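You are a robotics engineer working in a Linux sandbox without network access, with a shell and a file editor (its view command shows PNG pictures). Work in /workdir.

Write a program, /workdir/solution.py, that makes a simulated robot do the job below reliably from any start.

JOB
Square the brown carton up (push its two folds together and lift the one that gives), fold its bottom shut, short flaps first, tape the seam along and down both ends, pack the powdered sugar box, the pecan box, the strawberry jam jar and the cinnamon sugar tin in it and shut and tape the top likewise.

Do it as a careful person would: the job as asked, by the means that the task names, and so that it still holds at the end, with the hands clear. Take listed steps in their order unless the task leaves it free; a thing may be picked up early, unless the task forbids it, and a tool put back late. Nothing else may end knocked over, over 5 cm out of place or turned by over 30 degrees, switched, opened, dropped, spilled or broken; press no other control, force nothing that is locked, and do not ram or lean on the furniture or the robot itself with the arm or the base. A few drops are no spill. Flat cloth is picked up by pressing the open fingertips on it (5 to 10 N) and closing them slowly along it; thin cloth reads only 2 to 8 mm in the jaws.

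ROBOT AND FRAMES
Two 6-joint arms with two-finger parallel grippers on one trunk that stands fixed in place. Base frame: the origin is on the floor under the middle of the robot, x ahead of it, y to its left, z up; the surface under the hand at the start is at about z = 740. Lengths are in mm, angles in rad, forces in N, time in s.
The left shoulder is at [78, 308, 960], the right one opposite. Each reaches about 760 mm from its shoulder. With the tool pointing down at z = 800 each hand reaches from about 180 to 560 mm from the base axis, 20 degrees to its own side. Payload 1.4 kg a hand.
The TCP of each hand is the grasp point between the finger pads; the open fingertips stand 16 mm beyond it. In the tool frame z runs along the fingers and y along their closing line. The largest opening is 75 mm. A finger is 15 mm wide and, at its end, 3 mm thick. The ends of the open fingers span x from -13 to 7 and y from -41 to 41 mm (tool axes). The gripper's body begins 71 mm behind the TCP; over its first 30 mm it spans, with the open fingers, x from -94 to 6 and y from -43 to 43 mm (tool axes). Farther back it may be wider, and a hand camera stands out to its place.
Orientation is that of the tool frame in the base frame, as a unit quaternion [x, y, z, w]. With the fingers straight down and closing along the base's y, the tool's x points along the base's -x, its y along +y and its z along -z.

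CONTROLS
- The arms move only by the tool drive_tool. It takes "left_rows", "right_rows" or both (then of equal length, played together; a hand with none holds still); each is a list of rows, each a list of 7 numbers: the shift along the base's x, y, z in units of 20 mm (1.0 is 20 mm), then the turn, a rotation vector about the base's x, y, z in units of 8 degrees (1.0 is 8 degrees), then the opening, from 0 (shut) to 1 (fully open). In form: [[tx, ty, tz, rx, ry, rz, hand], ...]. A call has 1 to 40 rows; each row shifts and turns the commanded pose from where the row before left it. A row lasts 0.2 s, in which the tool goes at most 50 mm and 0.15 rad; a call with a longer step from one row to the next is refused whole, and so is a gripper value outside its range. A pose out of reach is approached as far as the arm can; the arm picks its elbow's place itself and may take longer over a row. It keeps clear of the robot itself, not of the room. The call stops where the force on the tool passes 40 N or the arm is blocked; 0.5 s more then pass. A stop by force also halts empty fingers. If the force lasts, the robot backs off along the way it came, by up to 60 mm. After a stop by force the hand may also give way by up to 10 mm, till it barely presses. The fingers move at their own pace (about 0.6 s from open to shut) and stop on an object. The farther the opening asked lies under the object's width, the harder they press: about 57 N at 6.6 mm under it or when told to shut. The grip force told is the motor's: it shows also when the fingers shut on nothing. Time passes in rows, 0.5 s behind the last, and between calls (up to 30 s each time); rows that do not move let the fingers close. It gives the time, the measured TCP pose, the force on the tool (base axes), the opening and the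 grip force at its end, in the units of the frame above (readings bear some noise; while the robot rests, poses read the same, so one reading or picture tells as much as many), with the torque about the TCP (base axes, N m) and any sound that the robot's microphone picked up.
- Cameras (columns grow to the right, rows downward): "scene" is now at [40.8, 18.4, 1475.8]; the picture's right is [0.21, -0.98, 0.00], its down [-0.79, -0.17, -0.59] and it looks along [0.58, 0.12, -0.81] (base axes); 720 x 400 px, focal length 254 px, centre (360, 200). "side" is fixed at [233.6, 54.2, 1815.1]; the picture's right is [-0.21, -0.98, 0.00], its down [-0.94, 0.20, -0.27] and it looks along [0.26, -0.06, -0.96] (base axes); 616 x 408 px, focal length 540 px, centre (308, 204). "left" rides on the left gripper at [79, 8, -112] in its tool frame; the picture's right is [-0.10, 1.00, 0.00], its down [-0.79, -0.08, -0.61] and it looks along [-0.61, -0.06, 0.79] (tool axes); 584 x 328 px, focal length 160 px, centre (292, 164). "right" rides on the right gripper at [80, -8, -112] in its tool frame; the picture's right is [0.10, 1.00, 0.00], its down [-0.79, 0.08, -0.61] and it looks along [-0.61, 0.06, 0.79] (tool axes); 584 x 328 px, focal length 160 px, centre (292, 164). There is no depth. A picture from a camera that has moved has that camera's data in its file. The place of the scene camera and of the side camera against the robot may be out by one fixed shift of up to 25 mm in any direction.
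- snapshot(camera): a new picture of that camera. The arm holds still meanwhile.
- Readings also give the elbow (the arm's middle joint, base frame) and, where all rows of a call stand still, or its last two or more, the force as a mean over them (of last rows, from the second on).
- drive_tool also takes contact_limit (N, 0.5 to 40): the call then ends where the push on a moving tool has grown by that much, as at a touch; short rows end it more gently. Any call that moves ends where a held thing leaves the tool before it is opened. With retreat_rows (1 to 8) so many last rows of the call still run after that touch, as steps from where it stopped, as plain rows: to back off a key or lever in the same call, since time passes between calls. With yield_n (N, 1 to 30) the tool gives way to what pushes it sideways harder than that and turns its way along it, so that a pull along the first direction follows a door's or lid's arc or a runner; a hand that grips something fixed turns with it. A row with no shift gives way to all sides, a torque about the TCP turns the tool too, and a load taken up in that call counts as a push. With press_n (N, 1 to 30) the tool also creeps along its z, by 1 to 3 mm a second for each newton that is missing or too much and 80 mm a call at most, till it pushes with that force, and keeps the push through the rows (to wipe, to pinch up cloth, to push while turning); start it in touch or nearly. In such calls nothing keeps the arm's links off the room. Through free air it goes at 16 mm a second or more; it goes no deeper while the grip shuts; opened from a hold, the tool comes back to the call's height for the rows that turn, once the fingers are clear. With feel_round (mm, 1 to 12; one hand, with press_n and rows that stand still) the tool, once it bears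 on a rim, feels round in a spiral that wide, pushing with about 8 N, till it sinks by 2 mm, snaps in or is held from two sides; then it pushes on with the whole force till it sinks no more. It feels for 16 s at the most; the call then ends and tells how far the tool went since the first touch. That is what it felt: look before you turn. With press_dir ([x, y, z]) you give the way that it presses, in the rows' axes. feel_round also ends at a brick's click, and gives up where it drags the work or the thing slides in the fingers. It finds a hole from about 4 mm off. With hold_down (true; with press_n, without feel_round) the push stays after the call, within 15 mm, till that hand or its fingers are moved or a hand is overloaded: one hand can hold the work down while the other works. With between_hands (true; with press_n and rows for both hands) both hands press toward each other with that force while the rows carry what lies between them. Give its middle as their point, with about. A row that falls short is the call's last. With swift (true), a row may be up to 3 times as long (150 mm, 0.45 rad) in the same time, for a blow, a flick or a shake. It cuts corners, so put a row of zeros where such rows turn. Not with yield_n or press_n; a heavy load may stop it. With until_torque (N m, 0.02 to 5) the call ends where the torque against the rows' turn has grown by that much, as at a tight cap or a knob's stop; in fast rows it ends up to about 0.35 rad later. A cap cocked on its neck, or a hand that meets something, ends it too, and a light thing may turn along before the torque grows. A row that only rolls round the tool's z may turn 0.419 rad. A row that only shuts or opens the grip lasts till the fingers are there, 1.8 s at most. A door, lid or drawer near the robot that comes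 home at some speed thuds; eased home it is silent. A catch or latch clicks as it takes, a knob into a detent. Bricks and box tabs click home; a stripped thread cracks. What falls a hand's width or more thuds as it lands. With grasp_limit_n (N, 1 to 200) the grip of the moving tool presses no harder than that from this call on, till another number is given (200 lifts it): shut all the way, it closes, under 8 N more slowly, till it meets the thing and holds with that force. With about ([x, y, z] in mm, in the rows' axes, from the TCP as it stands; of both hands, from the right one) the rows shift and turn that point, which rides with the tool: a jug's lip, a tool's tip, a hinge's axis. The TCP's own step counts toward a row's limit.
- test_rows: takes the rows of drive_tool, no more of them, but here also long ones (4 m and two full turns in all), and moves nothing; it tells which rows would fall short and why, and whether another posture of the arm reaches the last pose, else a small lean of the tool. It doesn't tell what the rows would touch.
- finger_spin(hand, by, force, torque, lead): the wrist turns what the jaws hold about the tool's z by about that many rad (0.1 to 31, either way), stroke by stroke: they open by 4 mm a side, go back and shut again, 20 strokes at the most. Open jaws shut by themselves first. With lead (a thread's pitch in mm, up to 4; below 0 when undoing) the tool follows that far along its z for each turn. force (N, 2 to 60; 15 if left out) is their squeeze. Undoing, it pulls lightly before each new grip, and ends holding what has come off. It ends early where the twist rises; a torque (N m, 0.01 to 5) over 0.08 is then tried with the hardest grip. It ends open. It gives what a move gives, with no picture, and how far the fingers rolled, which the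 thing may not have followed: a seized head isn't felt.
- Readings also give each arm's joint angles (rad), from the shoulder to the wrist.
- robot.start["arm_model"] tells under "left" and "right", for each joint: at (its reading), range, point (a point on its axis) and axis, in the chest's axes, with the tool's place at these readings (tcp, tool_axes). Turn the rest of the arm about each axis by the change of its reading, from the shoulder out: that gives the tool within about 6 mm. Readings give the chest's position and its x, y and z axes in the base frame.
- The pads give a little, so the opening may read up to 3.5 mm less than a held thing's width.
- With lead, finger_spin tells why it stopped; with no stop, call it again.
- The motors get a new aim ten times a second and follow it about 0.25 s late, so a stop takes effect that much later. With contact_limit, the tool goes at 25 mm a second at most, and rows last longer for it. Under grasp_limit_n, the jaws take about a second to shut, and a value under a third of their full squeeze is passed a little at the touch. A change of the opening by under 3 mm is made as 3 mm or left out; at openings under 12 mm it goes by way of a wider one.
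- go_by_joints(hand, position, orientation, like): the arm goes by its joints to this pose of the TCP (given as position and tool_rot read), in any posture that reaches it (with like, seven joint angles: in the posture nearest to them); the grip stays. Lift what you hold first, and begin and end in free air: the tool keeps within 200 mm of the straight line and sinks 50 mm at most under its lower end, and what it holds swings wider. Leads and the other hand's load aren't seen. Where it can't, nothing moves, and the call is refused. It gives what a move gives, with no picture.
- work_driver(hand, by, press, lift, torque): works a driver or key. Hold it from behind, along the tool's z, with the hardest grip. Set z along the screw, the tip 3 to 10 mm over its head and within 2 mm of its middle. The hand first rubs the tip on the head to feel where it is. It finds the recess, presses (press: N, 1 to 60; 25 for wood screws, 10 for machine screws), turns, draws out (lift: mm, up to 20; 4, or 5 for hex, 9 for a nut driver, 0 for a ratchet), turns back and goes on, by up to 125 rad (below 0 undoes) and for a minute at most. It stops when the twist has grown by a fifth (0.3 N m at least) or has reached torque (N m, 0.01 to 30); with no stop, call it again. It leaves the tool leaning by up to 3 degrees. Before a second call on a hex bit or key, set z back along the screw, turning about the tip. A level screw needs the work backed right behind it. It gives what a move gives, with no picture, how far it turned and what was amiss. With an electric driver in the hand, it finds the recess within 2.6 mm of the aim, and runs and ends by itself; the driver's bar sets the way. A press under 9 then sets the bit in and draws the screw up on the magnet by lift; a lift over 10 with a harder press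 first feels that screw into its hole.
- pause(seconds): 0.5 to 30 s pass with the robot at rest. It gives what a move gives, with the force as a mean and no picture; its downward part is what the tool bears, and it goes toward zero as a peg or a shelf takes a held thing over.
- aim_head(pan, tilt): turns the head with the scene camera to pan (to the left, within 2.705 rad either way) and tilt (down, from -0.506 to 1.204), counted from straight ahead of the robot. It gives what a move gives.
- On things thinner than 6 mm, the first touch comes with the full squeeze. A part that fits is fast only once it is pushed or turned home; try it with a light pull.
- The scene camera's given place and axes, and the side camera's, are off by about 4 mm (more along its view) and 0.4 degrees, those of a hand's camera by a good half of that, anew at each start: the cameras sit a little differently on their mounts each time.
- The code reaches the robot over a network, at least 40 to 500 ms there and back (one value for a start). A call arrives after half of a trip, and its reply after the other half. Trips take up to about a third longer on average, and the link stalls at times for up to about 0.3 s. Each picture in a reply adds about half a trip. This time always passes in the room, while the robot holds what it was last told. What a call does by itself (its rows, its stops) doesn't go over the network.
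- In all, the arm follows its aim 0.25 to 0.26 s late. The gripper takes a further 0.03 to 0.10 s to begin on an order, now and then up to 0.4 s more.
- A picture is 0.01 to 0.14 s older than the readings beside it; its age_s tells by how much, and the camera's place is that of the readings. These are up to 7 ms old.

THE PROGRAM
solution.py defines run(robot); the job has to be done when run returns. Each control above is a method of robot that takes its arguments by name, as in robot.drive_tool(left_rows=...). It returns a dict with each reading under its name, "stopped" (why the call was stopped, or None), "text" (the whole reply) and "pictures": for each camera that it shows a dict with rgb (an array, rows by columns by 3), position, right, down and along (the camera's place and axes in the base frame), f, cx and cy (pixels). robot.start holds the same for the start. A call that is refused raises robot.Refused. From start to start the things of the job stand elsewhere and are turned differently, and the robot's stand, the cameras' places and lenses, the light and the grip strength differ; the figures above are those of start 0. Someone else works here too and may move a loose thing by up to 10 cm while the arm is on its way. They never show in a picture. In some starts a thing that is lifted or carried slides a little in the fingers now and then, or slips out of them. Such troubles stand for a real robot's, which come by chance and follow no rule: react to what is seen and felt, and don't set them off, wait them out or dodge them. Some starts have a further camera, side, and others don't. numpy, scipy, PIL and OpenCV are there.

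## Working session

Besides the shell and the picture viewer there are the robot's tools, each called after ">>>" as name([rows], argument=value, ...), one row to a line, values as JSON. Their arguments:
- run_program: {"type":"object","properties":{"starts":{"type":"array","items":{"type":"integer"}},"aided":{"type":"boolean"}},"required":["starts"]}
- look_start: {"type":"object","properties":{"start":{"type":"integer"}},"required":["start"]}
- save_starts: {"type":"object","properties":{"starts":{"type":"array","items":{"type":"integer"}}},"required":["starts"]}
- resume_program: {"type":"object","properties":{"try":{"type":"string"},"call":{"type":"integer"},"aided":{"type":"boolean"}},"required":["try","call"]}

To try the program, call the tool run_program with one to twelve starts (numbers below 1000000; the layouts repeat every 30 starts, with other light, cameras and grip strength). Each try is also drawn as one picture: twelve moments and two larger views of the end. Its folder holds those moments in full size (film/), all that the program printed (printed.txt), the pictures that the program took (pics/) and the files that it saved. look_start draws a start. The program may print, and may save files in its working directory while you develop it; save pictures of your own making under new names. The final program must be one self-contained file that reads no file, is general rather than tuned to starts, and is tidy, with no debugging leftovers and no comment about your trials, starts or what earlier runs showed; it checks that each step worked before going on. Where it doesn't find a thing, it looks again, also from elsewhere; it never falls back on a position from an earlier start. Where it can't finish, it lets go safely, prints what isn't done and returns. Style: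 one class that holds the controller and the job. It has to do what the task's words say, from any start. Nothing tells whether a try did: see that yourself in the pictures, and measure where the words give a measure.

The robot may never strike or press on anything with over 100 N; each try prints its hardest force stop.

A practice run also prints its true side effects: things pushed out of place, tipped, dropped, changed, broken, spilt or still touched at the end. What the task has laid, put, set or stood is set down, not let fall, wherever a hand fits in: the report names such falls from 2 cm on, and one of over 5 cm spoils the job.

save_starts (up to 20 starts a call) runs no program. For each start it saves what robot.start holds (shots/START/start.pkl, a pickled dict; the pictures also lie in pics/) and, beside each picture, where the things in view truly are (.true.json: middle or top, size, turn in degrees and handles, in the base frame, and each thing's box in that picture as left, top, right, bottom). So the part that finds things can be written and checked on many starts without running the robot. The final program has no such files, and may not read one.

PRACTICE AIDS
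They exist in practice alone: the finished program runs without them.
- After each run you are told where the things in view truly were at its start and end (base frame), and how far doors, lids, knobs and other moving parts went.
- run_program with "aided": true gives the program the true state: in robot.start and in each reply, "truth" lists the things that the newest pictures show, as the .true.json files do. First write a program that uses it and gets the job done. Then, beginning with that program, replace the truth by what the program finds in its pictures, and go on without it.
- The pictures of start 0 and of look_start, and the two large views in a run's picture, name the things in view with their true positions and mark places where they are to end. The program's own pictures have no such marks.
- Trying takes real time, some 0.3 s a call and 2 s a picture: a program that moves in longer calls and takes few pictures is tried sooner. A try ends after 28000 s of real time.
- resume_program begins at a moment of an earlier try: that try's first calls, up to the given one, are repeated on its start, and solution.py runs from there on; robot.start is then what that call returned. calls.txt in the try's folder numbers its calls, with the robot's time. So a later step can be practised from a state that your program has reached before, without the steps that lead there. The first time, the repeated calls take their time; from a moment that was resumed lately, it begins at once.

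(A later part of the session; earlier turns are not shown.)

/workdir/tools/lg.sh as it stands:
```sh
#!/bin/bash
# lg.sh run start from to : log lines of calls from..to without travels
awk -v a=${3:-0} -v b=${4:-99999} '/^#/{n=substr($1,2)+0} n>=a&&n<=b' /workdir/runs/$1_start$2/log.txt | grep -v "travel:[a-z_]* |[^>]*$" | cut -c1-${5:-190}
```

```bash
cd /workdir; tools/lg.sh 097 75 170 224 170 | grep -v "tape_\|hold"
```

```text
#170 pinch_flap:1 l(-89,74,230) e(-1,2,-3) F(1,0,0) w3 | c 422,-230,126 yaw -58 th 87 lB=85 rB=84
#171 fold_longs:3 r(-1,-37,174) e(-1,-2,-5) F(0,0,-2) w75 | c 423,-230,127 yaw -58 th 87 lB=98 rB=99
#172 roll_long:5 l(-91,51,224) e(-2,2,-3) F(1,0,-4) w3 | c 422,-230,127 yaw -57 th 87 bB=26 lB=99 rB=100
#173 roll_long:5 l(-91,40,216) e(-3,4,-2) F(-1,-1,-3) w3 | c 422,-230,126 yaw -58 th 87 bB=44 lB=99 rB=100
#174 fold_longs:5 r(2,-34,273) e(2,1,0) F(0,0,-1) w75 | c 422,-230,126 yaw -58 th 87 bB=44 lB=86 rB=88
#175 roll_long:5 l(-89,26,196) e(-1,2,0) F(1,0,-4) w3 | c 422,-230,126 yaw -58 th 87 bB=74 lB=88 rB=89
  #176 look s58 err(6,8,0,-2) 
#178 fold_longs:9 r(77,18,199) e(0,-2,1) F(0,0,-4) w0 | c 422,-230,126 yaw -58 th 87 bB=76 lB=88 rB=89
#179 leave_long:1 l(-91,30,203) e(-3,6,2) F(6,0,-2) w15 | c 422,-230,127 yaw -58 th 87 bB=77 lB=88 rB=89
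#180 leave_long:2 l(-145,26,201) e(-2,1,0) F(3,0,-1) w16 | c 423,-230,126 yaw -58 th 87 bB=79 lB=88 rB=89
#181 fold_longs:11 r(77,18,184) e(0,-2,-1) F(0,1,-13) w0 | c 424,-229,126 yaw -58 th 87 bB=90 lB=90 rB=90
  #186 look s60 l76 l(-146,-74,234)d(2,-2,1) err(4,8,1,-1) 
#188 pinch_long:4 l(-93,-76,229) e(-5,-5,-4) F(13,0,-4) w44 | c 424,-229,126 yaw -58 th 87 bB=90 lB=90 rB=90 bT=3
#189 pinch_flap:1 l(-92,-71,228) e(-4,0,-4) F(8,0,-2) w3 | c 424,-229,126 yaw -58 th 88 bB=90 lB=90 rB=90 bT=3
#190 roll_long:5 l(-92,-45,219) e(-4,-2,-5) F(1,0,-4) w3 | c 427,-228,126 yaw -59 th 89 bB=90 fB=33 lB=90 rB=90 bT=3
#191 roll_long:5 l(-91,-28,195) e(-3,-4,-1) F(1,0,-4) w3 | c 427,-228,126 yaw -59 th 89 bB=90 fB=73 lB=90 rB=90
#192 fold_longs:15 r(76,33,216) e(-1,7,-8) F(1,-2,-1) w42 | c 423,-231,127 yaw -60 th 89 bB=53 fB=74 lB=89 rB=88
#193 fold_longs:16 r(78,35,206) e(1,14,8) F(1,-3,-8) w42 | c 422,-231,126 yaw -60 th 89 bB=56 fB=76 lB=89 rB=88
#194 leave_long:1 l(-91,-31,200) e(-3,-6,-1) F(3,0,-1) w16 | c 421,-233,127 yaw -62 th 89 bB=60 fB=78 lB=89 rB=89 fT=3
#195 leave_long:2 l(-145,-27,201) e(-2,-3,0) F(1,0,0) w16 | c 415,-236,126 yaw -64 th 89 bB=62 fB=66 lB=88 rB=88
#196 fold_longs:18 r(81,27,193) e(4,6,9) F(0,1,-20) w42 | c 414,-236,126 yaw -64 th 89 bB=65 fB=69 lB=89 rB=88
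#197 fold_longs:20 l(-59,-1,212) e(1,-1,5) F(-1,0,0) w30 | c 414,-237,126 yaw -64 th 89 bB=65 fB=69 rB=88
  #199 look s57 l62 l(-61,5,212)d(1,1,0) err(4,9,1,-1) n=90/69 f=90/65
#200 fold_longs:22 l(-47,4,209) e(13,4,24) F(-2,0,-1) w30 | c 414,-237,126 yaw -64 th 89 bB=65 fB=69 rB=88 fT=3
#201 fold_longs:23 l(-49,4,206) e(11,4,21) F(-1,0,-10) w30 r(79,42,196) e(2,21,11) F(1,-3,0) w42 | c 409,-240,126 yaw -66 th 90 bB=67 fB=74 lB=88 rB=95 bT=-3 fT=6  >>stop
!! TROUBLE stopped in row 8 (left hand): the arm was blocked (hand on something outside); the commanded pose is now the measured one
#202 let_go:withdraw r(80,7,303) e(-2,0,4) F(0,0,0) w42 | c 413,-239,126 yaw -66 th 90 bB=65 fB=71 lB=88 rB=88
#203 let_go:withdraw l(-131,0,271) e(-4,-2,-7) F(0,0,1) w30 | c 413,-238,126 yaw -65 th 90 bB=53 fB=43 lB=87 rB=87
== find the carton again 0 (call 205)
  #206 look s60 err(3,9,1,-1) n=43/43 f=55/53
== fold the long bottom flaps 1 (call 206)
  #215 look s56 l64 r56 l(-149,33,210)d(0,1,-2) r(-1,-39,267)d(1,-2,3) err(4,9,1,-1) 
#217 pinch_long:4 l(-92,34,205) e(-4,3,-6) F(5,1,-1) w44 | c 425,-262,126 yaw -69 th 90 bB=53 fB=43 lB=87 rB=87
#218 pinch_flap:1 l(-91,32,206) e(-3,1,-5) F(6,1,-1) w0 | c 425,-262,126 yaw -69 th 90 bB=53 fB=43 lB=87 rB=87
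!! TROUBLE the left fingers have missed the flap
#219 let_go:withdraw r(19,9,388) e(19,67,16) F(1,0,0) w75 | c 425,-262,126 yaw -69 th 90 bB=53 fB=43 lB=87 rB=87
#220 let_go:withdraw l(-193,19,220) e(-3,0,-5) F(8,3,-2) w0 | c 425,-262,126 yaw -69 th 90 bB=53 fB=43 lB=87 rB=87
== find the carton again 1 (call 222)
  #223 look s62 err(4,9,1,0) n=46/43 f=55/53
== fold the long bottom flaps 2 (call 223)
```

```bash
cd /workdir; tools/lg.sh 097 49 178 250 160 | grep -v "tape_\|hold"
```

```text
#178 roll_long:5 l(-89,-46,219) e(-1,-2,-5) F(-1,0,-3) w3 | c 435,-225,126 yaw -57 th 88 bB=90 fB=33 lB=90 rB=90 bT=4
#179 roll_long:5 l(-89,-29,194) e(-1,-5,-2) F(0,1,-4) w2 | c 436,-225,126 yaw -57 th 88 bB=90 fB=73 lB=90 rB=90
#180 fold_longs:15 r(76,32,216) e(-1,6,-8) F(1,-2,-1) w42 | c 431,-228,126 yaw -58 th 87 bB=53 fB=73 lB=89 rB=89
#181 fold_longs:16 r(78,31,208) e(1,10,9) F(1,-2,-8) w41 | c 430,-228,126 yaw -58 th 87 bB=54 fB=77 lB=89 rB=89
#182 leave_long:1 l(-90,-31,199) e(-2,-6,-2) F(4,0,-1) w16 | c 429,-230,127 yaw -59 th 88 bB=56 fB=78 lB=89 rB=89
#183 leave_long:2 l(-142,-25,202) e(1,-1,1) F(3,0,-1) w16 | c 425,-233,126 yaw -61 th 88 bB=59 fB=73 lB=89 rB=89
#184 fold_longs:18 r(80,25,190) e(3,4,5) F(0,0,-17) w42 | c 424,-234,126 yaw -61 th 88 bB=69 fB=80 lB=89 rB=89
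#185 fold_longs:20 l(-60,2,206) e(0,2,0) F(0,0,0) w30 | c 424,-234,126 yaw -61 th 88 bB=69 fB=80
  #187 look s60 l68 l(-61,11,205)d(1,2,-1) err(5,1,0,0) n=90/80 f=90/69
#188 fold_longs:22 l(-51,7,202) e(9,7,17) F(0,-1,-2) w30 | c 424,-234,126 yaw -61 th 88 bB=69 fB=80 fT=4
#189 fold_longs:23 l(-53,9,198) e(7,9,14) F(1,-1,-11) w30 r(78,41,195) e(1,20,10) F(1,-4,1) w42 | c 420,-236,126 yaw -61 th 87 bB=71 fB=82 rB=93 bT=-4 fT=7  >>s
!! TROUBLE stopped in row 8 (left hand): the arm was blocked (hand on something outside); the commanded pose is now the measured one
#190 let_go:withdraw r(79,5,297) e(-2,-2,-2) F(0,0,1) w42 | c 415,-239,126 yaw -61 th 87 bB=62 fB=47
#191 let_go:withdraw l(-132,5,271) e(-4,-2,-3) F(0,0,1) w30 | c 412,-236,126 yaw -59 th 87 bB=53 fB=47 lB=88
== find the carton again 1 (call 193)
  #194 look s58 err(5,1,0,-1) n=48/47 f=54/53
== fold the long bottom flaps 1 (call 194)
#197 take_ends:3 l(-134,-2,141) e(-5,-2,-8) F(11,3,-7) w0 r(130,0,148) e(1,0,0) F(-1,0,0) w75 | c 412,-236,126 yaw -59 th 87 bB=53 fB=47 lB=88 rB=89
  #204 look s56 l58 r59 l(-127,-1,147)d(1,2,-4) r(136,2,149)d(5,2,0) err(5,0,0,0) 
#206 take_ends:5 l(-109,-2,139) e(-5,-2,-9) F(10,2,-6) w0 r(106,-2,149) e(2,-1,1) F(-1,0,-1) w75 | c 412,-236,126 yaw -59 th 87 bB=53 fB=47 lB=88 rB=89
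#207 take_ends:6 l(-105,-3,146) e(-1,-3,-3) F(13,2,-6) w0 r(98,-4,150) e(-6,-4,2) F(-4,1,-1) w74 | c 409,-233,127 yaw -60 th 87 bB=53 fB=47 lB=88 rB=89
#208 centre_open:6 l(-103,-4,151) e(1,-4,2) F(16,4,-8) w0 r(101,-3,150) e(-3,-3,1) F(-5,1,-1) w74 | c 423,-225,127 yaw -56 th 87 bB=53 fB=47 lB=89 rB=89
#209 leave_ends:1 l(-107,-2,144) e(-3,-2,-5) F(11,3,-8) w0 r(110,0,152) e(6,0,3) F(-2,1,-2) w75 | c 425,-224,126 yaw -55 th 87 bB=53 fB=47 lB=89 rB=89
#210 leave_ends:2 l(-139,-42,148) e(0,-2,0) F(8,2,-6) w0 r(136,-42,149) e(-3,-2,0) F(0,0,0) w75 | c 425,-225,126 yaw -55 th 87 bB=53 fB=47 lB=89 rB=89
  #213 look s57 err(6,0,0,0) 
  #222 look s56 l63 r58 l(-146,26,212)d(1,0,0) r(2,-37,267)d(2,-2,2) err(6,1,0,-1) 
#224 pinch_long:4 l(-91,26,206) e(-3,-5,-6) F(8,2,-2) w44 | c 431,-234,126 yaw -56 th 87 bB=53 fB=47 lB=89 rB=89
#225 pinch_flap:1 l(-89,30,213) e(-1,-2,1) F(4,1,-2) w2 | c 432,-236,127 yaw -56 th 87 bB=54 fB=47 lB=89 rB=89
#226 fold_longs:3 r(1,-29,188) e(1,6,9) F(0,0,-7) w75 | c 432,-237,127 yaw -56 th 87 bB=54 fB=90 lB=90 rB=90
#227 roll_long:5 l(-89,47,226) e(-1,-1,0) F(3,1,-5) w2 | c 432,-236,126 yaw -56 th 87 bB=30 fB=90 lB=90 rB=90
#228 roll_long:5 l(-89,33,217) e(-1,-3,-1) F(4,1,-5) w2 | c 432,-236,126 yaw -56 th 87 bB=46 fB=90 lB=90 rB=90
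#229 fold_longs:5 r(-2,-38,274) e(-2,-3,0) F(0,0,1) w75 | c 432,-236,126 yaw -56 th 87 bB=46 fB=53 lB=90 rB=90
#230 roll_long:5 l(-89,19,193) e(-1,-5,-4) F(5,2,-5) w2 | c 433,-237,126 yaw -56 th 87 bB=75 fB=52 lB=89 rB=89
  #231 look s56 err(5,0,0,-2) 
#233 fold_longs:9 r(78,14,198) e(1,-6,0) F(0,1,-5) w0 | c 433,-236,126 yaw -56 th 87 bB=76 fB=52 lB=89 rB=89
#234 leave_long:1 l(-95,23,193) e(-7,-1,-8) F(11,2,-2) w16 | c 439,-242,126 yaw -55 th 88 bB=82 fB=52 lB=89 rB=89
#235 leave_long:2 l(-145,24,198) e(-2,0,-3) F(5,1,-1) w16 | c 438,-240,126 yaw -55 th 88 bB=82 fB=52 lB=89 rB=90
#236 fold_longs:11 r(83,15,182) e(6,-5,-3) F(-1,1,-11) w0 | c 437,-240,126 yaw -55 th 88 bB=90 fB=52 lB=90 rB=90
  #243 look s59 l62 l(-153,-31,212)d(0,0,1) err(5,0,0,0) 
#245 pinch_long:4 l(-96,-41,204) e(-8,-10,-7) F(3,1,-1) w44 | c 445,-253,126 yaw -47 th 92 bB=90 fB=52 lB=90 rB=90 bT=9
#246 pinch_flap:1 l(-92,-38,207) e(-4,-7,-4) F(1,1,0) w0 | c 445,-253,126 yaw -47 th 92 bB=90 fB=52 lB=90 rB=90 bT=9
!! TROUBLE the left fingers have missed the flap
#247 let_go:withdraw r(103,8,292) e(18,17,4) F(0,1,-1) w0 | c 434,-260,126 yaw -48 th 91 bB=53 fB=52 lB=88 rB=87
#248 let_go:withdraw l(-193,-25,224) e(-2,-1,-3) F(4,-1,-1) w0 | c 434,-260,126 yaw -48 th 91 bB=53 fB=52 lB=88 rB=87
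== find the carton again 2 (call 250)
  #251 look s61 err(5,-1,0,0) n=54/52 f=55/53
== fold the long bottom flaps 2 (call 251)
```

```bash
cd /workdir; for d in runs/09[5-7]_start*; do awk -v d=$(basename $d) '/^== /{top=($0~/top/)} /^#[0-9]+ fold_longs:(15|16|18) /{match($0,/r\([^)]*\)/); b=substr($0,RSTART+1,RLENGTH-1); f=""; for(i=1;i<=NF;i++) if((top&&$i~/^[bf]T=/)||(!top&&$i~/^[bf]B=/)) f=f substr($i,4) "/"; if($2=="fold_longs:15"){printf "\n%s %s %s %s ",d,$1,top?"T":"B",e} printf "%s%s ",b,f} / look .* l\(-14[0-9]|look .* l\(-15[0-9]/{match($0,/err\([^)]*\)/); e=substr($0,RSTART,RLENGTH)}' $d/log.txt; done | sed 's/_start/_/' | cut -c1-170
```

```text
095_37 #174 B err(2,-2,-1,-2) (73,33,214)83/74/ (75,33,207)85/76/ (79,20,188)90/81/ 
095_37 #660 T err(1,-2,0,-1) (76,17,138)84/74/ (77,15,131)87/76/ (75,14,118)80/90/ 
095_43 #176 B err(4,4,0,0) (69,32,216)84/74/ (74,31,204)86/76/ (75,22,193)90/80/ 
095_43 #696 T err(3,4,0,0) (69,33,144)85/74/ (72,36,131)88/77/ (71,32,125)90/79/ 
095_54 #251 B err(5,4,0,-1) (69,33,214)81/73/ (72,31,208)84/77/ (73,23,194)90/81/ 
095_54 #762 T err(5,6,0,-2) (69,35,146)83/74/ (73,37,133)87/78/ (71,32,125)90/79/ 
095_77 #200 B err(3,0,0,0) (69,31,215)84/73/ (72,32,205)86/76/ (75,22,193)90/80/ 
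095_77 #749 T err(0,-1,0,-1) (73,31,149)85/74/ (76,36,132)88/77/ (74,30,125)90/79/ 
096_39 #267 B err(5,4,1,-3) (73,26,217)85/73/ (77,24,202)88/76/ (77,18,194)90/77/ 
096_39 #846 T err(5,4,1,-2) (71,29,149)82/72/ (75,31,134)86/76/ (74,26,125)90/79/ 
096_40 #201 B err(7,0,1,0) (71,31,217)83/74/ (74,30,206)85/76/ (76,21,194)90/81/ 
096_48 #209 B err(1,6,0,-2) (68,29,216)82/74/ (70,30,208)84/76/ (74,19,192)90/80/ 
096_48 #673 T err(-1,5,0,-1) (70,30,148)83/74/ (73,34,134)86/77/ (67,24,124)90/80/ 
096_64 #242 B err(5,-2,-1,-2) (70,32,216)81/74/ (73,33,207)81/74/ (74,19,188)90/81/ 
096_64 #736 T err(3,-3,0,-1) (75,34,145)82/74/ (77,36,129)85/77/ (74,30,118)90/81/ 
096_84 #186 B err(1,2,0,-1) (74,24,213)82/74/ (76,22,208)84/76/ (71,16,190)77/90/ 
096_84 #642 T err(1,3,0,0) (73,22,143)81/74/ (75,20,137)83/75/ (64,15,120)77/90/ 
097_35 #175 B err(3,-2,0,-1) (69,31,215)84/73/ (71,32,204)86/76/ (74,21,189)90/81/ 
097_35 #695 T err(3,-1,0,-1) (70,18,141)86/74/ (71,17,134)89/78/ (56,15,121)77/90/ 
097_36 #209 B err(4,1,0,-1) (69,31,215)84/74/ (72,30,207)86/76/ (75,19,191)90/80/ 
097_36 #717 T err(2,2,0,-1) (77,30,147)85/74/ (79,34,130)87/77/ (75,27,122)90/79/ 
097_49 #180 B err(4,0,0,0) (76,32,216)53/73/ (78,31,208)54/77/ (80,25,190)69/80/ 
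097_52 #182 B err(3,0,0,-2) (72,30,214)82/74/ (73,30,205)84/76/ (75,18,188)90/81/ 
097_52 #704 T err(3,1,0,-1) (78,30,146)85/74/ (80,33,129)88/77/ (81,30,120)90/80/ 
097_60 #149 B err(3,-3,0,-1) (70,30,216)83/73/ (72,30,206)86/76/ (75,20,191)90/81/ 
097_60 #650 T err(3,-2,0,-1) (74,17,144)85/74/ (75,16,136)88/76/ (66,13,122)78/90/ 
097_68 #261 B err(10,9,0,-2) (70,31,216)84/74/ (73,30,205)86/77/ (74,20,196)90/80/ 
097_74 #203 B err(5,-1,0,-2) (75,32,216)82/74/ (78,32,207)85/76/ (80,19,190)90/81/ 
097_74 #668 T err(2,-1,0,0) (80,28,148)84/74/ (80,26,139)88/78/ (52,17,130)65/83/ 
097_74 #728 T err(2,-1,0,0) (74,15,141)85/75/ (76,13,135)88/78/ (65,11,122)79/90/ 
097_75 #192 B err(4,8,1,-1) (76,33,216)53/74/ (78,35,206)56/76/ (81,27,193)65/69/ 
```

```bash
cd /workdir; sed -n '19,400p' src/d_open.py
```

```text
    def carton_blocks(self):
        carton, axes = self.carton, rot_z(self.carton.yaw)
        if carton.hinge:
            top = carton.hinge + 6 + FLAP * max(0, *map(cos, carton.flaps.values()))
            return [block(carton.foot, axes, (-104, -74, 0), (104, 74, top))]
        side, deep = axes @ rot_y(-carton.shear), 4 + 30 * sin(carton.shear)
        return [block(self.at(-102, 0, 4), side, (0, -127, -deep), (WIDTH, 127, 4)),
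                block(self.at(102, 0, 4), side, (0, -127, -4), (WIDTH, 127, deep)),
                block(self.at(-102, 0, 4) + side[:, 0] * WIDTH, axes, (0, -127, -deep), (LENGTH, 127, 4))]

    # ------------------------------------------------------------------ squaring up

    def choose_backstop(self):
        """The left fingertips on the table at the left fold, their edge as high as its crease."""
        blocks = self.room(carton=False)[1:] + [
            block(self.carton.foot, rot_z(self.carton.yaw), (-88, -127, 0), (100, 127, 150)),
            block(ZERO, LEVEL, (0, -900, 600), (1200, 900, TABLE - 10))]
        options = ((None, [way(self.at(x, 0, 0), self.tool(heading, tilt, heading + side), TIP, 0,
                               self.along(push, 0, -5)) for x, push in ((-120, 0), (-104, 18))])
                   for tilt, (heading, side) in product(
                       (44, 38, 50), ((20, -90), (35, -90), (5, -90), (50, -90), (-10, 90), (-25, 90))))
        return self.choose('left', options, blocks, enough=14)

    def on_fold(self, start, shear, force):
        """Carries the right fold from a waypoint on it to this shear; the hand rights itself on the way."""
        rise = self.along(cos(shear) - cos(start.shear), 0, sin(shear) - sin(start.shear)) * 140
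        righting = np.cross(start.rot[:, 2], self.tool(100, start.lean, 0)[:, 2])
        turn = unit(righting) * math.degrees(math.asin(np.linalg.norm(righting)))
        return moved(start, rise, rot=turned(turn * np.interp(shear, (65, 115), (0, 1))) @ start.rot,
                     force=self.along(force[0], 0, force[1]))

    def choose_pusher(self, wider=0):
        """The right fingers at the right fold: one on the table, the other as high as the crease."""
        shear = self.carton.shear

        def ways(tilt, heading, lean):
            grip = 8.6 / sin(tilt) - 6 + wider
            start = way(self.at(102 + 140 * cos(shear), 0, 3 + 140 * sin(shear)),
                        self.tool(heading, tilt, heading + 90), (4, grip / 2 + 1.5, 16), grip)
            start = moved(start, shear=shear, lean=lean)
            return [moved(start, self.along(20, 0, 0)), self.on_fold(start, shear + 8, (-22, 0)),
                    self.on_fold(start, 65, (-7, -3)), self.on_fold(start, 100, (-3, -10)),
                    self.on_fold(start, 135, (-2, -10))]

        options = ((option, ways(*option)) for option in product((30, 24, 36), (170, 150, 130, 115), (6, 16, 26)))
        return self.choose('right', options, self.room(carton=False)[1:], enough=12)

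    def flap_pinch(self, middle, axes, slant, x, back=0., dip=5., grip=0.):
        """The left fingers on the upper near flap of a tube with this middle and these axes."""
        rot = rot_z(slant) @ rot_y(dip) @ frame(vec(1, 0, 0), vec(0, 1, 0))
        return way(middle + axes @ (vec(x, -113, 72) - rot[:, 2] * back), axes @ rot, grip=grip)

    def raising(self, u, slant, x, dip, back=0., grip=0., lift=25.):
        """The left fingers on the tube, this share of the way from where it lies to standing on the spot."""
        middle, tail = self.at(140 * cos(self.carton.shear if self.carton.shear > 70 else 85), 0, 0), 57.5 if self.sealed else 127
        axes = rot_z(self.carton.yaw + wrap(self.spot.yaw - self.carton.yaw) * u) @ rot_x(-90 * u)
        place = middle + (self.spot.foot - middle) * u ** .7 + UP * (tail * sin(90 * u) + 74 * cos(90 * u) + lift)
        return self.flap_pinch(place, axes, slant, x, back, dip * (1 - u) + back / 28, grip)

    def choose_pinch(self):
        """The left hand's grasp of the lying tube, slanted enough for the lower finger to pass the side flap."""
        options = (((slant, x, dip), [self.raising(0, slant, x, dip, 85, 60, 0), self.raising(0, slant, x, dip, lift=0),
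                                      *(self.raising(u, slant, x, dip) for u in (.25, .5, 1))])
                   for dip, (x, slant) in product((5, 14, 20), ((-35, 30), (-35, 37), (-15, 25), (-50, 37))))
        return self.choose('left', options, self.room(carton=False)[1:], enough=10)

    def outline(self):
        return np.array([self.at(x, y, 5) for x in range(-100, 241, 34) for y in range(-127, 128, 42)])

    def rate_place(self, floor):
        """How well the flat carton can be opened, bent over and stood up where it lies."""
        leaning = np.array([self.at(-104 - z, y, z) for z in (10, 30, 50) for y in range(-127, 128, 32)])
        others = self.room(carton=False)[1:]
        worth = min(self.gaps(self.outline(), others).min() + 4, self.gaps(leaning, others).min() - 8,
                    min(self.at(-120, 0, 0)[0], self.at(272, 0, 0)[0]) - self.edge - 10,
                    self.carton.foot[0] - max(self.edge + 70, 375), 34 - abs(self.carton.yaw + 86))
        for rating in (lambda: self.choose_backstop()[0], lambda: self.choose_pusher()[0], lambda: self.best_push()[0] + 6):
            if worth > floor:
                worth = min(worth, rating())
        return worth

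    def as_if(self, shift, turn, question, *arguments):
        """Answers a question about the carton as if it were shifted and turned."""
        home = self.carton
        self.carton = changed(home, foot=home.foot + shift, yaw=home.yaw + turn)
        answer = question(*arguments)
        self.carton = home
        return answer

    def slide_path(self, shift, turn):
        """How well the carton can be slid so far, clear of other things, and the first stops (shift, turn).

        It turns on the spot, and only where the left hand can pin it.
        """
        others, best = self.room(carton=False)[1:], (-1e9, None)
        now = min(10, self.gaps(self.outline(), others).min())
        for via in (ZERO, shift, shift * vec(1, 0, 0), shift * vec(0, 1, 0), shift / 2):
            stops = np.array([(0, 0, 0, 0), (*via, 0), (*via, turn), (*shift, turn)])
            places = np.vstack([np.linspace(a, b, 5)[1:] for a, b in zip(stops, stops[1:]) if (a != b).any()])
            worth = self.gaps(np.vstack([self.as_if(p[:3], p[3], self.outline) for p in places]), others).min() - now + 15
            if turn and worth > best[0]:
                worth = min(worth, self.as_if(via, 0, self.choose_press, 'left', -55, [(ZERO, turn)])[0] + 5)
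            if worth > best[0]:
                best = (worth, [(via, 0), (shift, 0)] if not turn else [(via, 0)] if via.any() else [(ZERO, turn)])
            if worth >= 14:
                break
        return best

    def choose_press(self, hand, x, path):
        """Fingertips over the flat carton, on it, and on it at each stop of a slide."""
        spots = [self.as_if(*stop, self.at, x, -25, 6) for stop in [(ZERO, 0), *path]]
        heading = -45 if hand == 'left' else 10
        options = ((None, [way(p, tool(heading, tilt, heading + 180), TIP, 0)
                           for p in (spots[0] + UP * 40, *spots)]) for tilt in range(0, 49, 8))
        return self.choose(hand, options, self.room(carton=False)[1:], enough=12)

    def better_place(self):
        """The shortest slide of the flat carton that leaves room and reach for both hands."""
        yaw, best = self.carton.yaw, (min(14, self.rate_place(-1e9)), None)
        turns = {0, *(wrap(goal - yaw) for goal in (-103, -88) if abs(goal - yaw) > 8)}
        moves = [(2 + math.hypot(x, y) / 80 + abs(turn) / 14, vec(x, y, 0), turn)
                 for x, y, turn in product(range(-125, 51, 25), range(-150, 126, 25), turns) if x or y or turn]
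        for cost, shift, turn in sorted(moves, key=lambda move: move[0]):
            if 14 - cost <= best[0]:
                break
            worth = min(14, self.as_if(shift, turn, self.rate_place, best[0] + cost))
            if worth - cost > best[0]:
                clear, path = self.slide_path(shift, turn)
                if min(worth, clear) - cost > best[0]:
                    best = (min(worth, clear) - cost, path)
        return best[1]

    def slide_flat(self, path):
        """Slides the flat carton through stops (shift, turn) under the right fingertips; to turn it, under both."""
        plans = {hand: self.choose_press(hand, x, path)[2]
                 for hand, x in ({'left': -55, 'right': 150} if path[-1][1] else {'right': 60}).items()}
        old, press, ways = self.carton, -4.5 * UP, {}
        self.line_up(**{hand: plan[0] for hand, plan in plans.items()})
        for hand, plan in plans.items():
            stops = [self.carried(w, old) for w in plan[1:]]
            ways[hand] = [stops[0], way(force=press)]
            for a, b in zip(stops, stops[1:]):
                slide = b.point - a.point
                ways[hand] += [way(force=press + 3.5 * slide / max(10, np.linalg.norm(slide))), b]
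            ways[hand].append(way(force=press))
        self.go(8, **ways)
        self.carton = changed(self.carton, foot=self.carton.foot + path[-1][0], yaw=self.carton.yaw + path[-1][1])
        self.let_go(**{hand: UP * 50 for hand in plans})
        self.park(*plans)
        self.look()

    def skim(self, **moves):
        """Feels for the table with these hands (waypoint, shift), then skims over it by the shifts."""
        self.go(6, **{hand: [moved(w, -3 * UP, force=ZERO), way(force=-2.5 * UP)] for hand, (w, _) in moves.items()})
        for hand in [*moves] * 3:
            if self.where(hand)[2] < self.aim(hand).point[2] - 3.5:
                self.step(hand, -8 * UP, 4)
        level = {hand: moved(w, UP * (self.where(hand) - w.point)[2], force=ZERO) for hand, (w, _) in moves.items()}
        self.go(5, **{hand: [moved(w, UP * 2), moved(w, UP * 2 + moves[hand][1]),
                             moved(w, moves[hand][1], force=-4 * UP)] for hand, w in level.items()})

    def push_folds(self, push, wider):
        """Pushes the two folds together, lifts the right one as it gives, and bends the tube over."""
        stop, pusher, old = moved(self.choose_backstop()[2][0], force=ZERO), self.choose_pusher(wider)[2][0], self.carton
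        for up in (55, 22):
            self.line_up(left=moved(stop, UP * up), right=moved(pusher, UP * up))
            stop, pusher, old = self.carried(stop, old), self.carried(pusher, old), self.carton
        if pusher.shear < 12:
            self.skim(left=(stop, self.along(20, 0, 0)), right=(pusher, self.along(-26, 0, 0)))
        else:
            self.skim(left=(stop, self.along(18, 0, 0)))
            self.go(5, right=[moved(pusher, UP * 4), moved(pusher, self.along(-24, 0, 4))])

        def carry(*stages):
            """Takes the fold through (shear, push, press); tells how much it lags behind the last."""
            self.go(6, left=[way(force=self.along(.7 * push, 0, -5)) for _, push, _ in stages],
                    right=[self.on_fold(start, max(shear, start.shear), (-push, -press))
                           for shear, push, press in stages])
            return (self.where('right') - self.aim('right').point) @ self.along(1, 0, 0)

        start = moved(pusher, self.along(-22, 0, 0))
        carry((0, 10 if pusher.shear < 12 else 5, 1))
        start = moved(start, self.where('right') - start.point)
        if start.shear < 12 and (carry((10, 10, 0), (10, push, 0), (10, push, 0)) < -30
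                                 or carry((17, 15, 0), (25, 12, 1), (45, 8.5, 2)) > 10):
            carry((3, 7, 0))
        elif carry((60, 7, 3), (75, 6, 4), (90, 4.5, 6), (92, 3.5, 11)) > 22:
            carry((40, 0, 0))
        else:
            return self.bend_over(start, stop)
        self.let_go(left=self.along(-20, 0, 50), right=self.along(40, 0, 45))

    def bend_over(self, start, stop):
        """Presses the upright tube's corner far past square, so that it springs back to square."""
        start = moved(start, self.along(1, 0, 0) * ((self.where('right') - self.aim('right').point)
                                                    @ self.along(.5, 0, 0)))
        self.go(15, left=[way(force=ZERO), moved(stop, self.along(-10, 0, 70))])
        self.carton.shear = 88
        self.park('left')
        self.go(7, right=[self.on_fold(start, shear, (push, -10))
                          for shear, push in ((105, -3), (120, -2), (130, -1.5), (137, -1.5))])
        self.go(7, right=[self.on_fold(start, shear, (-1, -3)) for shear in (128, 115, 100)])
        self.let_go(right=self.along(15, 0, 50))

    def square_up(self):
        """Slides the flat carton to where both hands can work on it, and opens it to a square tube."""
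        for _ in range(6):
            path = self.carton.shear < 12 and self.better_place()
            if not path:
                break
            self.slide_flat(path)
        self.push_folds(*((19, 0), (26, 0), (26, -4), (26, 4))[self.attempt % 4])
        self.park(*HANDS)
        self.carton.shear = 88
        self.look(shears=(FLAT, 20, 35, 50, 65, 78), anyhow=True)

    def pinch_flap(self):
        self.go(rows=4, left=way(grip=0), squeeze=200)
        if not .8 < self.width('left') < 7:
            raise Trouble('the left fingers have missed the flap')

    def best_push(self):
        """How well the left hand can take the tube after a push away from the robot, and that push."""
        def rating():
            far_end = np.array([self.at(x, y, 5) for x in (-104, 0, 104) for y in (0, 60, 127)])
            return min(12, self.gaps(far_end, self.room(carton=False)[1:]).min(), self.choose_pinch()[0])

        best = (-1e9, 0)
        for by in (0, 35, 60, 90, 120):
            if best[0] < 12 - by / 20:
                best = max(best, (self.as_if(self.along(0, by, 0), 0, rating) - by / 20, by))
        return best

    def push_tube(self):
        """Pushes the lying tube away from the robot, if the left arm has no room to take it there."""
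        by = self.best_push()[1]
        if by:
            x, z = 70 * cos(self.carton.shear), 140 * sin(self.carton.shear) - 8
            stops = (-150, z + 55), (-150, z), (by - 132, z), (by - 148, z), (by - 148, z + 55)
            options = ((None, [way(self.at(x, *stop), self.tool(-90, tilt, camera), TIP, 0) for stop in stops])
                       for tilt, camera in product((0, 8, -8, 16), (0, 180)))
            old, ways = self.carton, self.choose('right', options, self.room(carton=False)[1:], enough=12)[2]
            self.line_up(right=ways[0])
            self.go(7, right=[self.carried(w, old) for w in ways[1:]])
            self.carton = changed(self.carton, foot=self.at(0, by, 0))
            self.park('right')
            self.look()

    def stand_up(self):
        """Takes the lying carton by its upper near flap and stands it on the work spot, near end up."""
        self.find_things(self.picture('scene'), 40)
        self.choose_spot()
        self.push_tube()
        hinge, pinch = HINGE_UPRIGHT if self.sealed else HINGE_INVERTED, self.choose_pinch()[1]
        self.line_up(left=self.raising(0, *pinch, 85, 60, 0))
        self.go(8, left=self.raising(0, *pinch, 0, 60, 0))
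        self.pinch_flap()
        self.go(12, left=[self.raising(u, *pinch) for u in np.linspace(0, 1, 7)])
        self.go(5, left=self.raising(1, *pinch, lift=5))
        self.carton = changed(self.carton, foot=self.spot.foot, yaw=self.spot.yaw, shear=85, hinge=hinge)
        self.look(loose=True, anyhow=True)
        if not self.carton.hinge:
            raise Trouble('the carton does not stand')
        if self.astray(10, 4):
            held = self.aim('left')
            goal = self.as_if(self.spot.foot - self.carton.foot, self.spot.yaw - self.carton.yaw,
                              self.carried, held, self.carton)
            self.go(5, left=[moved(held, UP * 22), moved(goal, UP * 22), goal])
            self.carton = changed(self.carton, foot=self.spot.foot, yaw=self.spot.yaw)
            self.look(loose=True)
        for _ in range(2):
            if self.carton.shear < 85:
                self.pull_square()
                self.look(loose=True)
        self.go(rows=4, left=way(grip=50))
        self.step('left', self.along(-50, 0, 60))
        self.park('left')
        self.look(anyhow=True)

    def pull_square(self):
        """While the left hand holds the far flap, the right one draws the near right corner past square."""
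        top, x = self.carton.hinge + FLAP, 100 - 45 * cos(self.carton.shear)
        stops = [(x - 28, -38, top + 30), (x - 28, -38, top - 22), (132, -42, top - 22), (75, -40, top - 22),
                 (70, -38, top + 30)]
        options = ((None, [way(self.at(*stop), self.tool(heading, tilt, camera), TIP, 0) for stop in stops])
                   for tilt, heading, camera in product((15, 25, 35), (60, 90), (-60, -90, -120)))
        above, *ways = self.choose('right', options, self.hand_blocks('left'), enough=12)[2]
        self.travel('right', above)
        self.go(6, right=ways)
        self.park('right')
```

```bash
cd /workdir; tools/lg.sh 097 31 76 146 150
```

```text
#84 skim:2 l(-120,-4,-6) e(0,-4,-3) F(0,1,-2) w0 r(263,-2,8) e(1,-2,4) F(0,0,-3) w11 | c 485,-187,6 yaw -107 th 2 
#85 skim:7 l(-106,1,-7) e(-6,2,0) F(1,1,-5) w0 r(240,-4,8) e(4,-4,-1) F(-1,0,-4) w11 | c 486,-184,6 yaw -107 th 2 
#86 carry:2 l(-100,0,-5) e(0,0,1) F(7,1,-6) w0 r(235,-5,10) e(-5,-5,2) F(-9,0,0) w10 | c 486,-183,6 yaw -107 th 2 
#87 carry:2 l(-99,1,-4) e(1,1,3) F(14,1,-6) w0 r(226,-9,34) e(-7,-4,5) F(-18,0,-1) w10 | c 486,-179,18 yaw -108 th 12 
#88 carry:2 l(-105,1,-5) e(-5,1,1) F(8,1,-7) w0 r(185,-7,111) e(-10,-2,7) F(-6,0,-1) w11 | c 493,-157,57 yaw -108 th 49 
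#89 carry:2 l(-108,2,-6) e(-8,2,0) F(5,1,-7) w0 r(78,-7,144) e(-12,-2,-1) F(-1,0,-9) w11 | c 509,-105,75 yaw -108 th 98 
#90 bend_over:4 l(-131,2,69) e(-1,2,-1) F(0,0,0) w0 | c 509,-105,73 yaw -108 th 98 
#92 bend_over:7 r(-5,-7,105) e(8,-2,4) F(-3,0,-11) w11 | c 522,-67,53 yaw -109 th 135 
#93 bend_over:9 r(61,-8,143) e(-4,-3,0) F(0,0,-2) w11 | c 511,-95,72 yaw -110 th 104 
#94 let_go:bend_over r(74,-9,194) e(-2,-1,1) F(0,0,0) w11 | c 504,-116,74 yaw -110 th 84 
  #96 look s68 err(-3,17,0,0) 
== stand the carton up 0 (call 96)
  #97 find s powde True (21,0,-1)
  #97 find s pecan True (18,-1,-1)
  #97 find s straw True (18,-4,0)
  #104 look s65 l55 l(-104,-138,162)d(-9,17,5) err(-1,17,0,0) 
  #108 look s64 l52 l(-95,-156,160)d(-2,0,3) err(-1,18,0,0) 
#110 stand_up:7 l(-24,-112,146) e(-1,1,0) F(1,1,0) w60 | c 504,-116,74 yaw -110 th 84 
#111 pinch_flap:1 l(-18,-108,177) e(4,5,31) F(-1,0,-4) w3 | c 507,-118,81 yaw -110 th 86 up[-8,1,100] bB=4
#112 stand_up:9 l(53,-14,285) e(-4,10,20) F(1,-1,-2) w3 | c 413,-164,136 yaw -65 th 59 up[-11,-99,7] 
#113 stand_up:10 l(58,-9,280) e(1,16,35) F(1,0,-4) w3 | c 418,-172,132 yaw -66 th 55 up[-6,-100,4] 
!! TROUBLE the carton does not show as it should
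#115 withdraw:10 l(-23,86,287) e(0,5,7) F(3,0,-2) w23 | c 419,-169,126 yaw -70 th 63 
#116 let_go:withdraw l(-113,86,338) e(1,2,0) F(1,0,0) w23 | c 424,-155,126 yaw -69 th 72 
== find the carton again 0 (call 117)
  #118 look s61 err(12,15,0,0) n=-2/0 f=5/1
== fold the short bottom flaps 0 (call 118)
#121 take_ends:3 l(-129,2,145) e(0,2,-3) F(-4,-2,3) w0 r(129,-1,147) e(0,-1,-1) F(0,1,0) w75 | c 425,-155,126 yaw -69 th 72 
  #128 look s61 l34 r60 l(-127,0,146)d(0,0,0) r(136,5,147)d(4,3,-2) err(10,13,0,0) 
#130 take_ends:5 l(-106,3,147) e(-2,3,-2) F(-5,-3,4) w0 r(105,-1,149) e(1,-1,0) F(0,0,0) w75 | c 425,-155,126 yaw -69 th 72 
#131 take_ends:6 l(-91,-2,164) e(13,-2,15) F(-3,-2,3) w0 r(87,-5,153) e(-17,-5,4) F(-1,-1,1) w75 | c 390,-159,127 yaw -47 th 58 
#132 centre_open:6 l(-92,-2,167) e(12,-2,18) F(-3,-1,2) w0 r(81,-4,153) e(-23,-4,4) F(0,0,0) w75 | c 390,-222,126 yaw -35 th 54 
#133 leave_ends:1 l(-104,2,147) e(0,2,-1) F(-3,-1,2) w0 r(104,0,150) e(0,0,2) F(0,0,0) w75 | c 394,-230,126 yaw -36 th 64 
#134 leave_ends:2 l(-138,-38,147) e(1,2,-2) F(-4,-1,2) w0 r(140,-41,148) e(1,-1,-1) F(0,0,0) w75 | c 394,-230,126 yaw -36 th 64 
  #137 look s59 err(18,4,0,-1) 
!! TROUBLE the right hand cannot reach where it has to go
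#139 let_go:withdraw l(-230,-8,242) e(1,3,-3) F(-3,0,2) w0 | c 394,-230,126 yaw -36 th 64 
== find the carton again 1 (call 140)
  #141 look s60 err(17,4,0,-2) n=-0/0 f=2/1
== fold the short bottom flaps 1 (call 141)
!! TROUBLE the right hand cannot reach where it has to go
#143 let_go:withdraw l(-231,-6,244) e(0,2,-2) F(-2,0,1) w0 | c 394,-230,126 yaw -36 th 64 
== find the carton again 2 (call 144)
  #145 look s57 err(18,4,0,-1) n=1/0 f=2/1
== fold the short bottom flaps 2 (call 145)
!! TROUBLE the right hand cannot reach where it has to go
```

```bash
cd /workdir; head -16 runs/097_start31/log.txt | cut -c1-150; grep -n "look" runs/097_start31/log.txt | sed -n '6,16p' | cut -c1-130; cat dev/v3.py; python3 dev/v3.py 097_31#104l 097_31#108l 097_31#108 097_31#114
```

```text
== find the things 0 (call 0)
#1 survey:4 l(247,474,982) e(0,0,0) F(0,0,0) w75 | c 473,-177,6 yaw -116 th 2 
#2 survey:4 r(254,-94,1006) e(0,0,0) F(0,0,0) w75 | c 473,-177,6 yaw -116 th 2 
#3 survey:5 l(329,440,990) e(-1,0,0) F(0,0,0) w75 r(397,-542,958) e(-3,-2,-2) F(0,1,1) w75 | c 473,-177,8 yaw -116 th 2 
  #5 find s powde True (27,6,-1)
  #5 find s pecan True (23,6,-1)
  #5 find s straw True (23,1,0)
  #5 find s cinna True (22,6,0)
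  #6 find r tape  True (5,14,-1)
== measure the hands 0 (call 6)
  #9 look s67 r58 r(83,-11,130)d(-4,12,2) err(-4,17,-1,0) 
  #12 look s64 r63 r(88,-27,130)d(-2,-2,0) err(-3,17,0,0) 
  #16 look s67 l50 l(68,-20,168)d(1,9,37) err(-3,18,0,0) 
  #18 look s64 c(521,-119,-117,2,0) (0,-1,0,0)
  #18 find s powde True (21,0,-1)
  #18 find s pecan True (19,-1,-1)
23:  #25 look_at tape  r64/60 d(1,0,0) (19,-5,0)
32:  #37 look s64 err(-3,18,0,0) 
35:  #46 look s65 l60 r58 l(-73,-27,21)d(-17,-3,-31) r(148,-26,46)d(1,0,1) err(-3,17,0,0) 
36:  #53 look s65 l53 r59 l(-54,-28,43)d(0,-3,-4) r(149,-26,45)d(-1,0,0) err(-3,18,0,0) 
39:  #59 look s66 err(-1,19,-1,0) 
40:  #68 look s65 l63 r68 l(-108,-8,49)d(13,-6,-6) r(261,0,63)d(0,-1,0) err(-1,19,-1,0) 
41:  #75 look s66 l67 r67 l(-120,-3,47)d(-2,-1,-3) r(261,-2,63)d(-1,-1,0) err(-1,19,0,0) 
42:  #83 look s67 l69 r65 l(-120,4,23)d(1,0,0) r(261,-3,29)d(-1,-1,0) err(-1,19,0,0) 
53:  #96 look s68 err(-3,17,0,0) 
58:  #104 look s65 l55 l(-104,-138,162)d(-9,17,5) err(-1,17,0,0) 
59:  #108 look s64 l52 l(-95,-156,160)d(-2,0,3) err(-1,18,0,0) 
exec(open('/workdir/dev/rep.py').read())
ims=[]
for a in sys.argv[1:]:
    run,n=a.split('#'); h={'r':'right','l':'left'}[n[-1]]; P=Rep(run); k=P.index(int(n[:-1]),h[0])
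    while P.S[k]['cam']!='scene': k-=1
    P.goto(k); P.carton.shear=P.carton.shear if P.carton.shear>8 else 2; v0=P.picture(h); c=P.carton; im=P.draw(v0,P.carton_plates(c,P.carton_values(c)),col=(255,0,0),sc=1.2); w=P.where(h)
    P.look(h); c=P.carton; P.draw(P.views[h],P.carton_plates(c,P.carton_values(c)),im,(0,255,0),1.2); ims.append(im); print(a,I(P.where(h)-w),I(P.err()))
if len(ims)%2: ims.append(ims[-1]*0)
cv2.imwrite('view/a.png',np.vstack([np.hstack(ims[k:k+2]) for k in range(0,len(ims),2)]))
097_31#104l (19,2,5) (-1,17,0,0)
097_31#108l (0,2,3) (-1,18,0,0)Traceback (most recent call last):
  File "/workdir/dev/v3.py", line 4, in <module>
    run,n=a.split('#'); h={'r':'right','l':'left'}[n[-1]]; P=Rep(run); k=P.index(int(n[:-1]),h[0])
                          ~~~~~~~~~~~~~~~~~~~~~~~~^^^^^^^
KeyError: '8'
```

View /workdir/view/a.png

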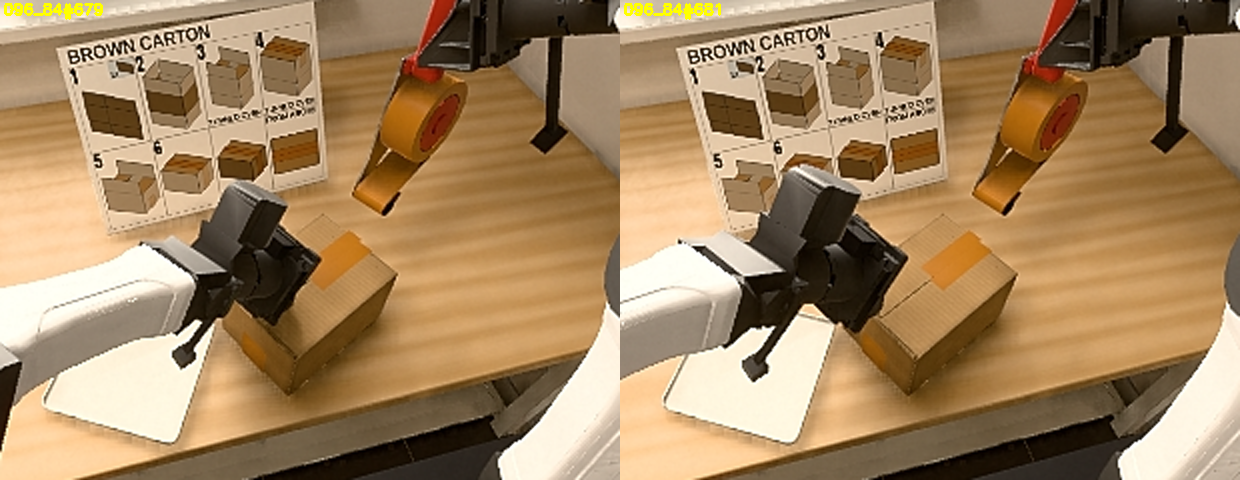

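```bash
cd /workdir; grep offsets runs/097_start31/log.txt; python3 dev/v3.py 097_31#16l 097_31#46l 097_31#104l 097_31#108l; sed -n '/def fit/,$p' src/c_see.py
```

```text
   scene (8,-2,-10) offsets [-0.3, -2.1, -2.2, -0.0, 1.7, 2.3] [0.2, -0.1, -0.7, -1.9, -1.6, -1.1]
097_31#16l (7,-5,37) (-3,18,0,0)
097_31#46l (5,16,-31) (-3,17,0,0)
097_31#104l (19,2,5) (-1,17,0,0)
097_31#108l (0,2,3) (-1,18,0,0)
    def fit(self, view, build, start, doubt, tint):
        """Moves the parameters of a shape, within their covariance, till its edges lie on the picture's.

        Tells the parameters and their new covariance, how many points should show, the share of
        these that do, and a score to compare fits by.
        """
        root, count, random = np.linalg.cholesky(doubt), len(start), np.random.default_rng(0)

        def linear(change):
            marks = self.contours(view, build(start + root @ change))
            nudged = [self.project(view, np.einsum('nk,nkd->nd', marks.mix,
                                                   build(start + root @ (change + step))[marks.index, :3]))
                      for step in np.eye(count) / 20]
            return marks, (np.array(nudged) - marks.pixels) * 20

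        def search(base, crowd, blurs):
            """Breeds the changes that match best, from blurred edges to sharp ones; the best comes first."""
            for blur in blurs:
                mixes = random.integers(50, size=(3, 500))
                pixels = marks.pixels + np.tensordot(crowd - base, slopes, 1)
                worth = self.match(view, tint, blur, pixels, marks.layer).sum(1) * .4 - (crowd ** 2).sum(1) / 2
                best = crowd[np.argsort(-worth)[:50]]
                crowd = np.vstack([best, best[mixes[0]] + .45 * (best[mixes[1]] - best[mixes[2]])])
            return crowd

        change = np.zeros(count)
        marks, slopes = linear(change)
        if len(marks.index) < 8:
            return Record(values=start, doubt=doubt, points=0, share=0., score=0.)
        _, sway, modes = np.linalg.svd((slopes * marks.normal).sum(2).T / math.sqrt(len(marks.index)), full_matrices=False)
        modes = modes[:max(1, (sway > .4).sum())]
        crowd = random.normal(size=(1200, len(modes))) * random.uniform(.4, 1.5, (1200, 1)) @ modes
        if sway[0] > 6 and view.name in HANDS:
            crowd = search(change, np.vstack([crowd, -crowd]), (8, 8, 4, 4))
            change = crowd[0]
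            marks, slopes = linear(change)
        change = search(change, crowd, (4, 4, 2, 2, 2, 1, 1) if sway[0] > 3 else (2, 2, 1, 1, 1))[0]
        for reach in (2.5, 1.7, 1.2):
            marks, slopes = linear(change)
            across, offsets = (slopes * marks.normal).sum(2).T, np.arange(-6, 6.1, .5)
            probes = marks.pixels[:, None] + offsets[:, None] * marks.normal[:, None]
            probes[..., 1] += marks.layer[:, None] * len(view.free)
            profile = self.read(self.edge_field(view, tint, 0), probes)
            base = change
            for _ in range(3):
                miss = offsets - (across @ (change - base))[:, None]
                pull = profile * np.exp(-(miss / reach) ** 2 / 2)
                support = pull.sum(1)
                weight = (.8 if view.name == 'scene' else .25) * support / (support + 1)
                knowledge = across.T @ (across * weight[:, None]) + np.eye(count)
                error = (pull * miss).sum(1) / (support + 1e-9)
                change = change + np.linalg.solve(knowledge, 1.4 * across.T @ (weight * error) - change)
        found = (profile * np.exp(-(miss / 2) ** 2 / 2)).max(1)
        return Record(values=start + root @ change, doubt=root @ np.linalg.inv(knowledge) @ root.T, points=len(found),
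                      share=found.sum() / max(1, len(found)), score=(found - .45).sum() - change @ change / 2)

    def scan(self, view, build, tint, middle, reach, heading, period):
        """The best few (x, y, yaw) near a place where a shape's outline stands out in its tint."""
        scale = view.f / max(60, (middle - view.place) @ view.axes[:, 2])
        radius = np.linalg.norm(self.contours(view, build(vec(*middle[:2], 0)), False).points - middle, axis=1).max()
        step = np.clip(radius / 16, 1.4 / scale, 4.5 / scale)
        turns = heading + period * np.linspace(-.5, .5, 1 + int(period * radius / step / 80), endpoint=False)
        shifts = np.array(list(product(np.arange(-reach, reach + 1, step), repeat=2))) @ np.eye(2, 3)
        image, scores = view.light @ np.float32(TINTS[tint]), []
        for yaw in turns:
            marks = self.contours(view, build(vec(*middle[:2], yaw)), False)
            rim = np.flatnonzero(marks.rim)[::1 + marks.rim.sum() // 50]
            pixels, aside = self.project(view, marks.points[rim] + shifts[:, None]), marks.normal[rim] * step * scale
            contrast = self.peek(view, image, pixels - aside) - self.peek(view, image, pixels + aside)
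            scores.append((np.tanh(contrast / .1) * self.peek(view, view.free, pixels)).mean(1))
        scores, found = np.array(scores), []
        for _ in range(3):
            turn, k = np.unravel_index(scores.argmax(), scores.shape)
            found.append(Record(values=vec(*(middle + shifts[k])[:2], turns[turn]), score=scores.max()))
            near = np.abs(wrap(turns - turns[turn], period or 360)) < 20
            scores[np.ix_(near, np.linalg.norm(shifts - shifts[k], axis=1) < 30)] = -1
        return found

    def link(self, view, count):
        """How so many values of a shape and a camera's pose follow from these values and all the errors."""
        link = np.eye(count + 6, count + 30)
        if view.name in HANDS:
            own = 6 + 6 * HANDS.index(view.name)
            places, axes = self.forward(view.name, self.joints(view.name))[2:]
            link[count:, count:] = np.eye(6, 30, 12 + own)
            link[count:, count + own:count + own + 6] = np.hstack([np.radians(np.cross(axes, view.pivot - places)), axes]).T
        return link

    def measure(self, views, build, start, spread, tint, least=.5):
        """Fits a shape to several pictures, and learns from them how far off the cameras and hands are.

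        A Kalman filter's state holds the shape's values, the scene camera's error, each arm's joint
        offsets and each hand's passing error. Where a fit is poor, that arm's offsets are doubted anew.
        """
        def fit_within(doubt):
            prior = link @ doubt @ link.T + np.eye(n + 6) * 1e-6
            fit = self.fit(view, lambda v: shifted(build(v[:n]), view.pivot, -v[n:]), link @ state, prior, tint)
            return changed(fit, prior=prior, whole=doubt, good=fit.share > least and fit.points > 14)

        n, hands = len(start), [view.name for view in views if view.name in HANDS]
        state, fits = np.concatenate([start, np.zeros(30)]), {}
        doubt = block_diag(np.diag(np.square(spread)), self.doubt * bool(hands), np.diag(np.tile(HAND_DOUBT, 2) ** 2))
        for view in views:
            link, anew = self.link(view, n), np.zeros(n + 30)
            anew[n + 6:n + 18] = np.square(JOINT_DOUBT * 2) * np.repeat([view.name == hand for hand in HANDS], 6)
            fit = fit_within(doubt + np.diag(anew) / 200)
            if fit.share < .56 and anew.any():
                other = fit_within(doubt + np.diag(anew))
                fit = other if other.share > fit.share + .1 and other.points > 30 else fit
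            fits[view.name] = fit
            if fit.good:
                rot = turned(fit.values[-3:])
                view.place = view.pivot + rot @ (view.place - view.pivot) + fit.values[n:-3]
                view.axes = rot @ view.axes
                gain = fit.whole @ link.T @ np.linalg.inv(fit.prior)
                state = state + gain @ (fit.values - link @ state)
                doubt = fit.whole - gain @ (fit.prior - fit.doubt) @ gain.T
        if hands:
            self.doubt = doubt[n:n + 18, n:n + 18]
            self.scene_error = self.scene_error + state[n:n + 6]
            for k, arm in enumerate(self.arm.values()):
                offset = state[n + 6 + 6 * k:n + 12 + 6 * k]
                arm.offset, arm.q = arm.offset + offset, arm.q + offset
                arm.bias = arm.bias + state[n + 18 + 6 * k:n + 21 + 6 * k]
        return state[:n], fits
```

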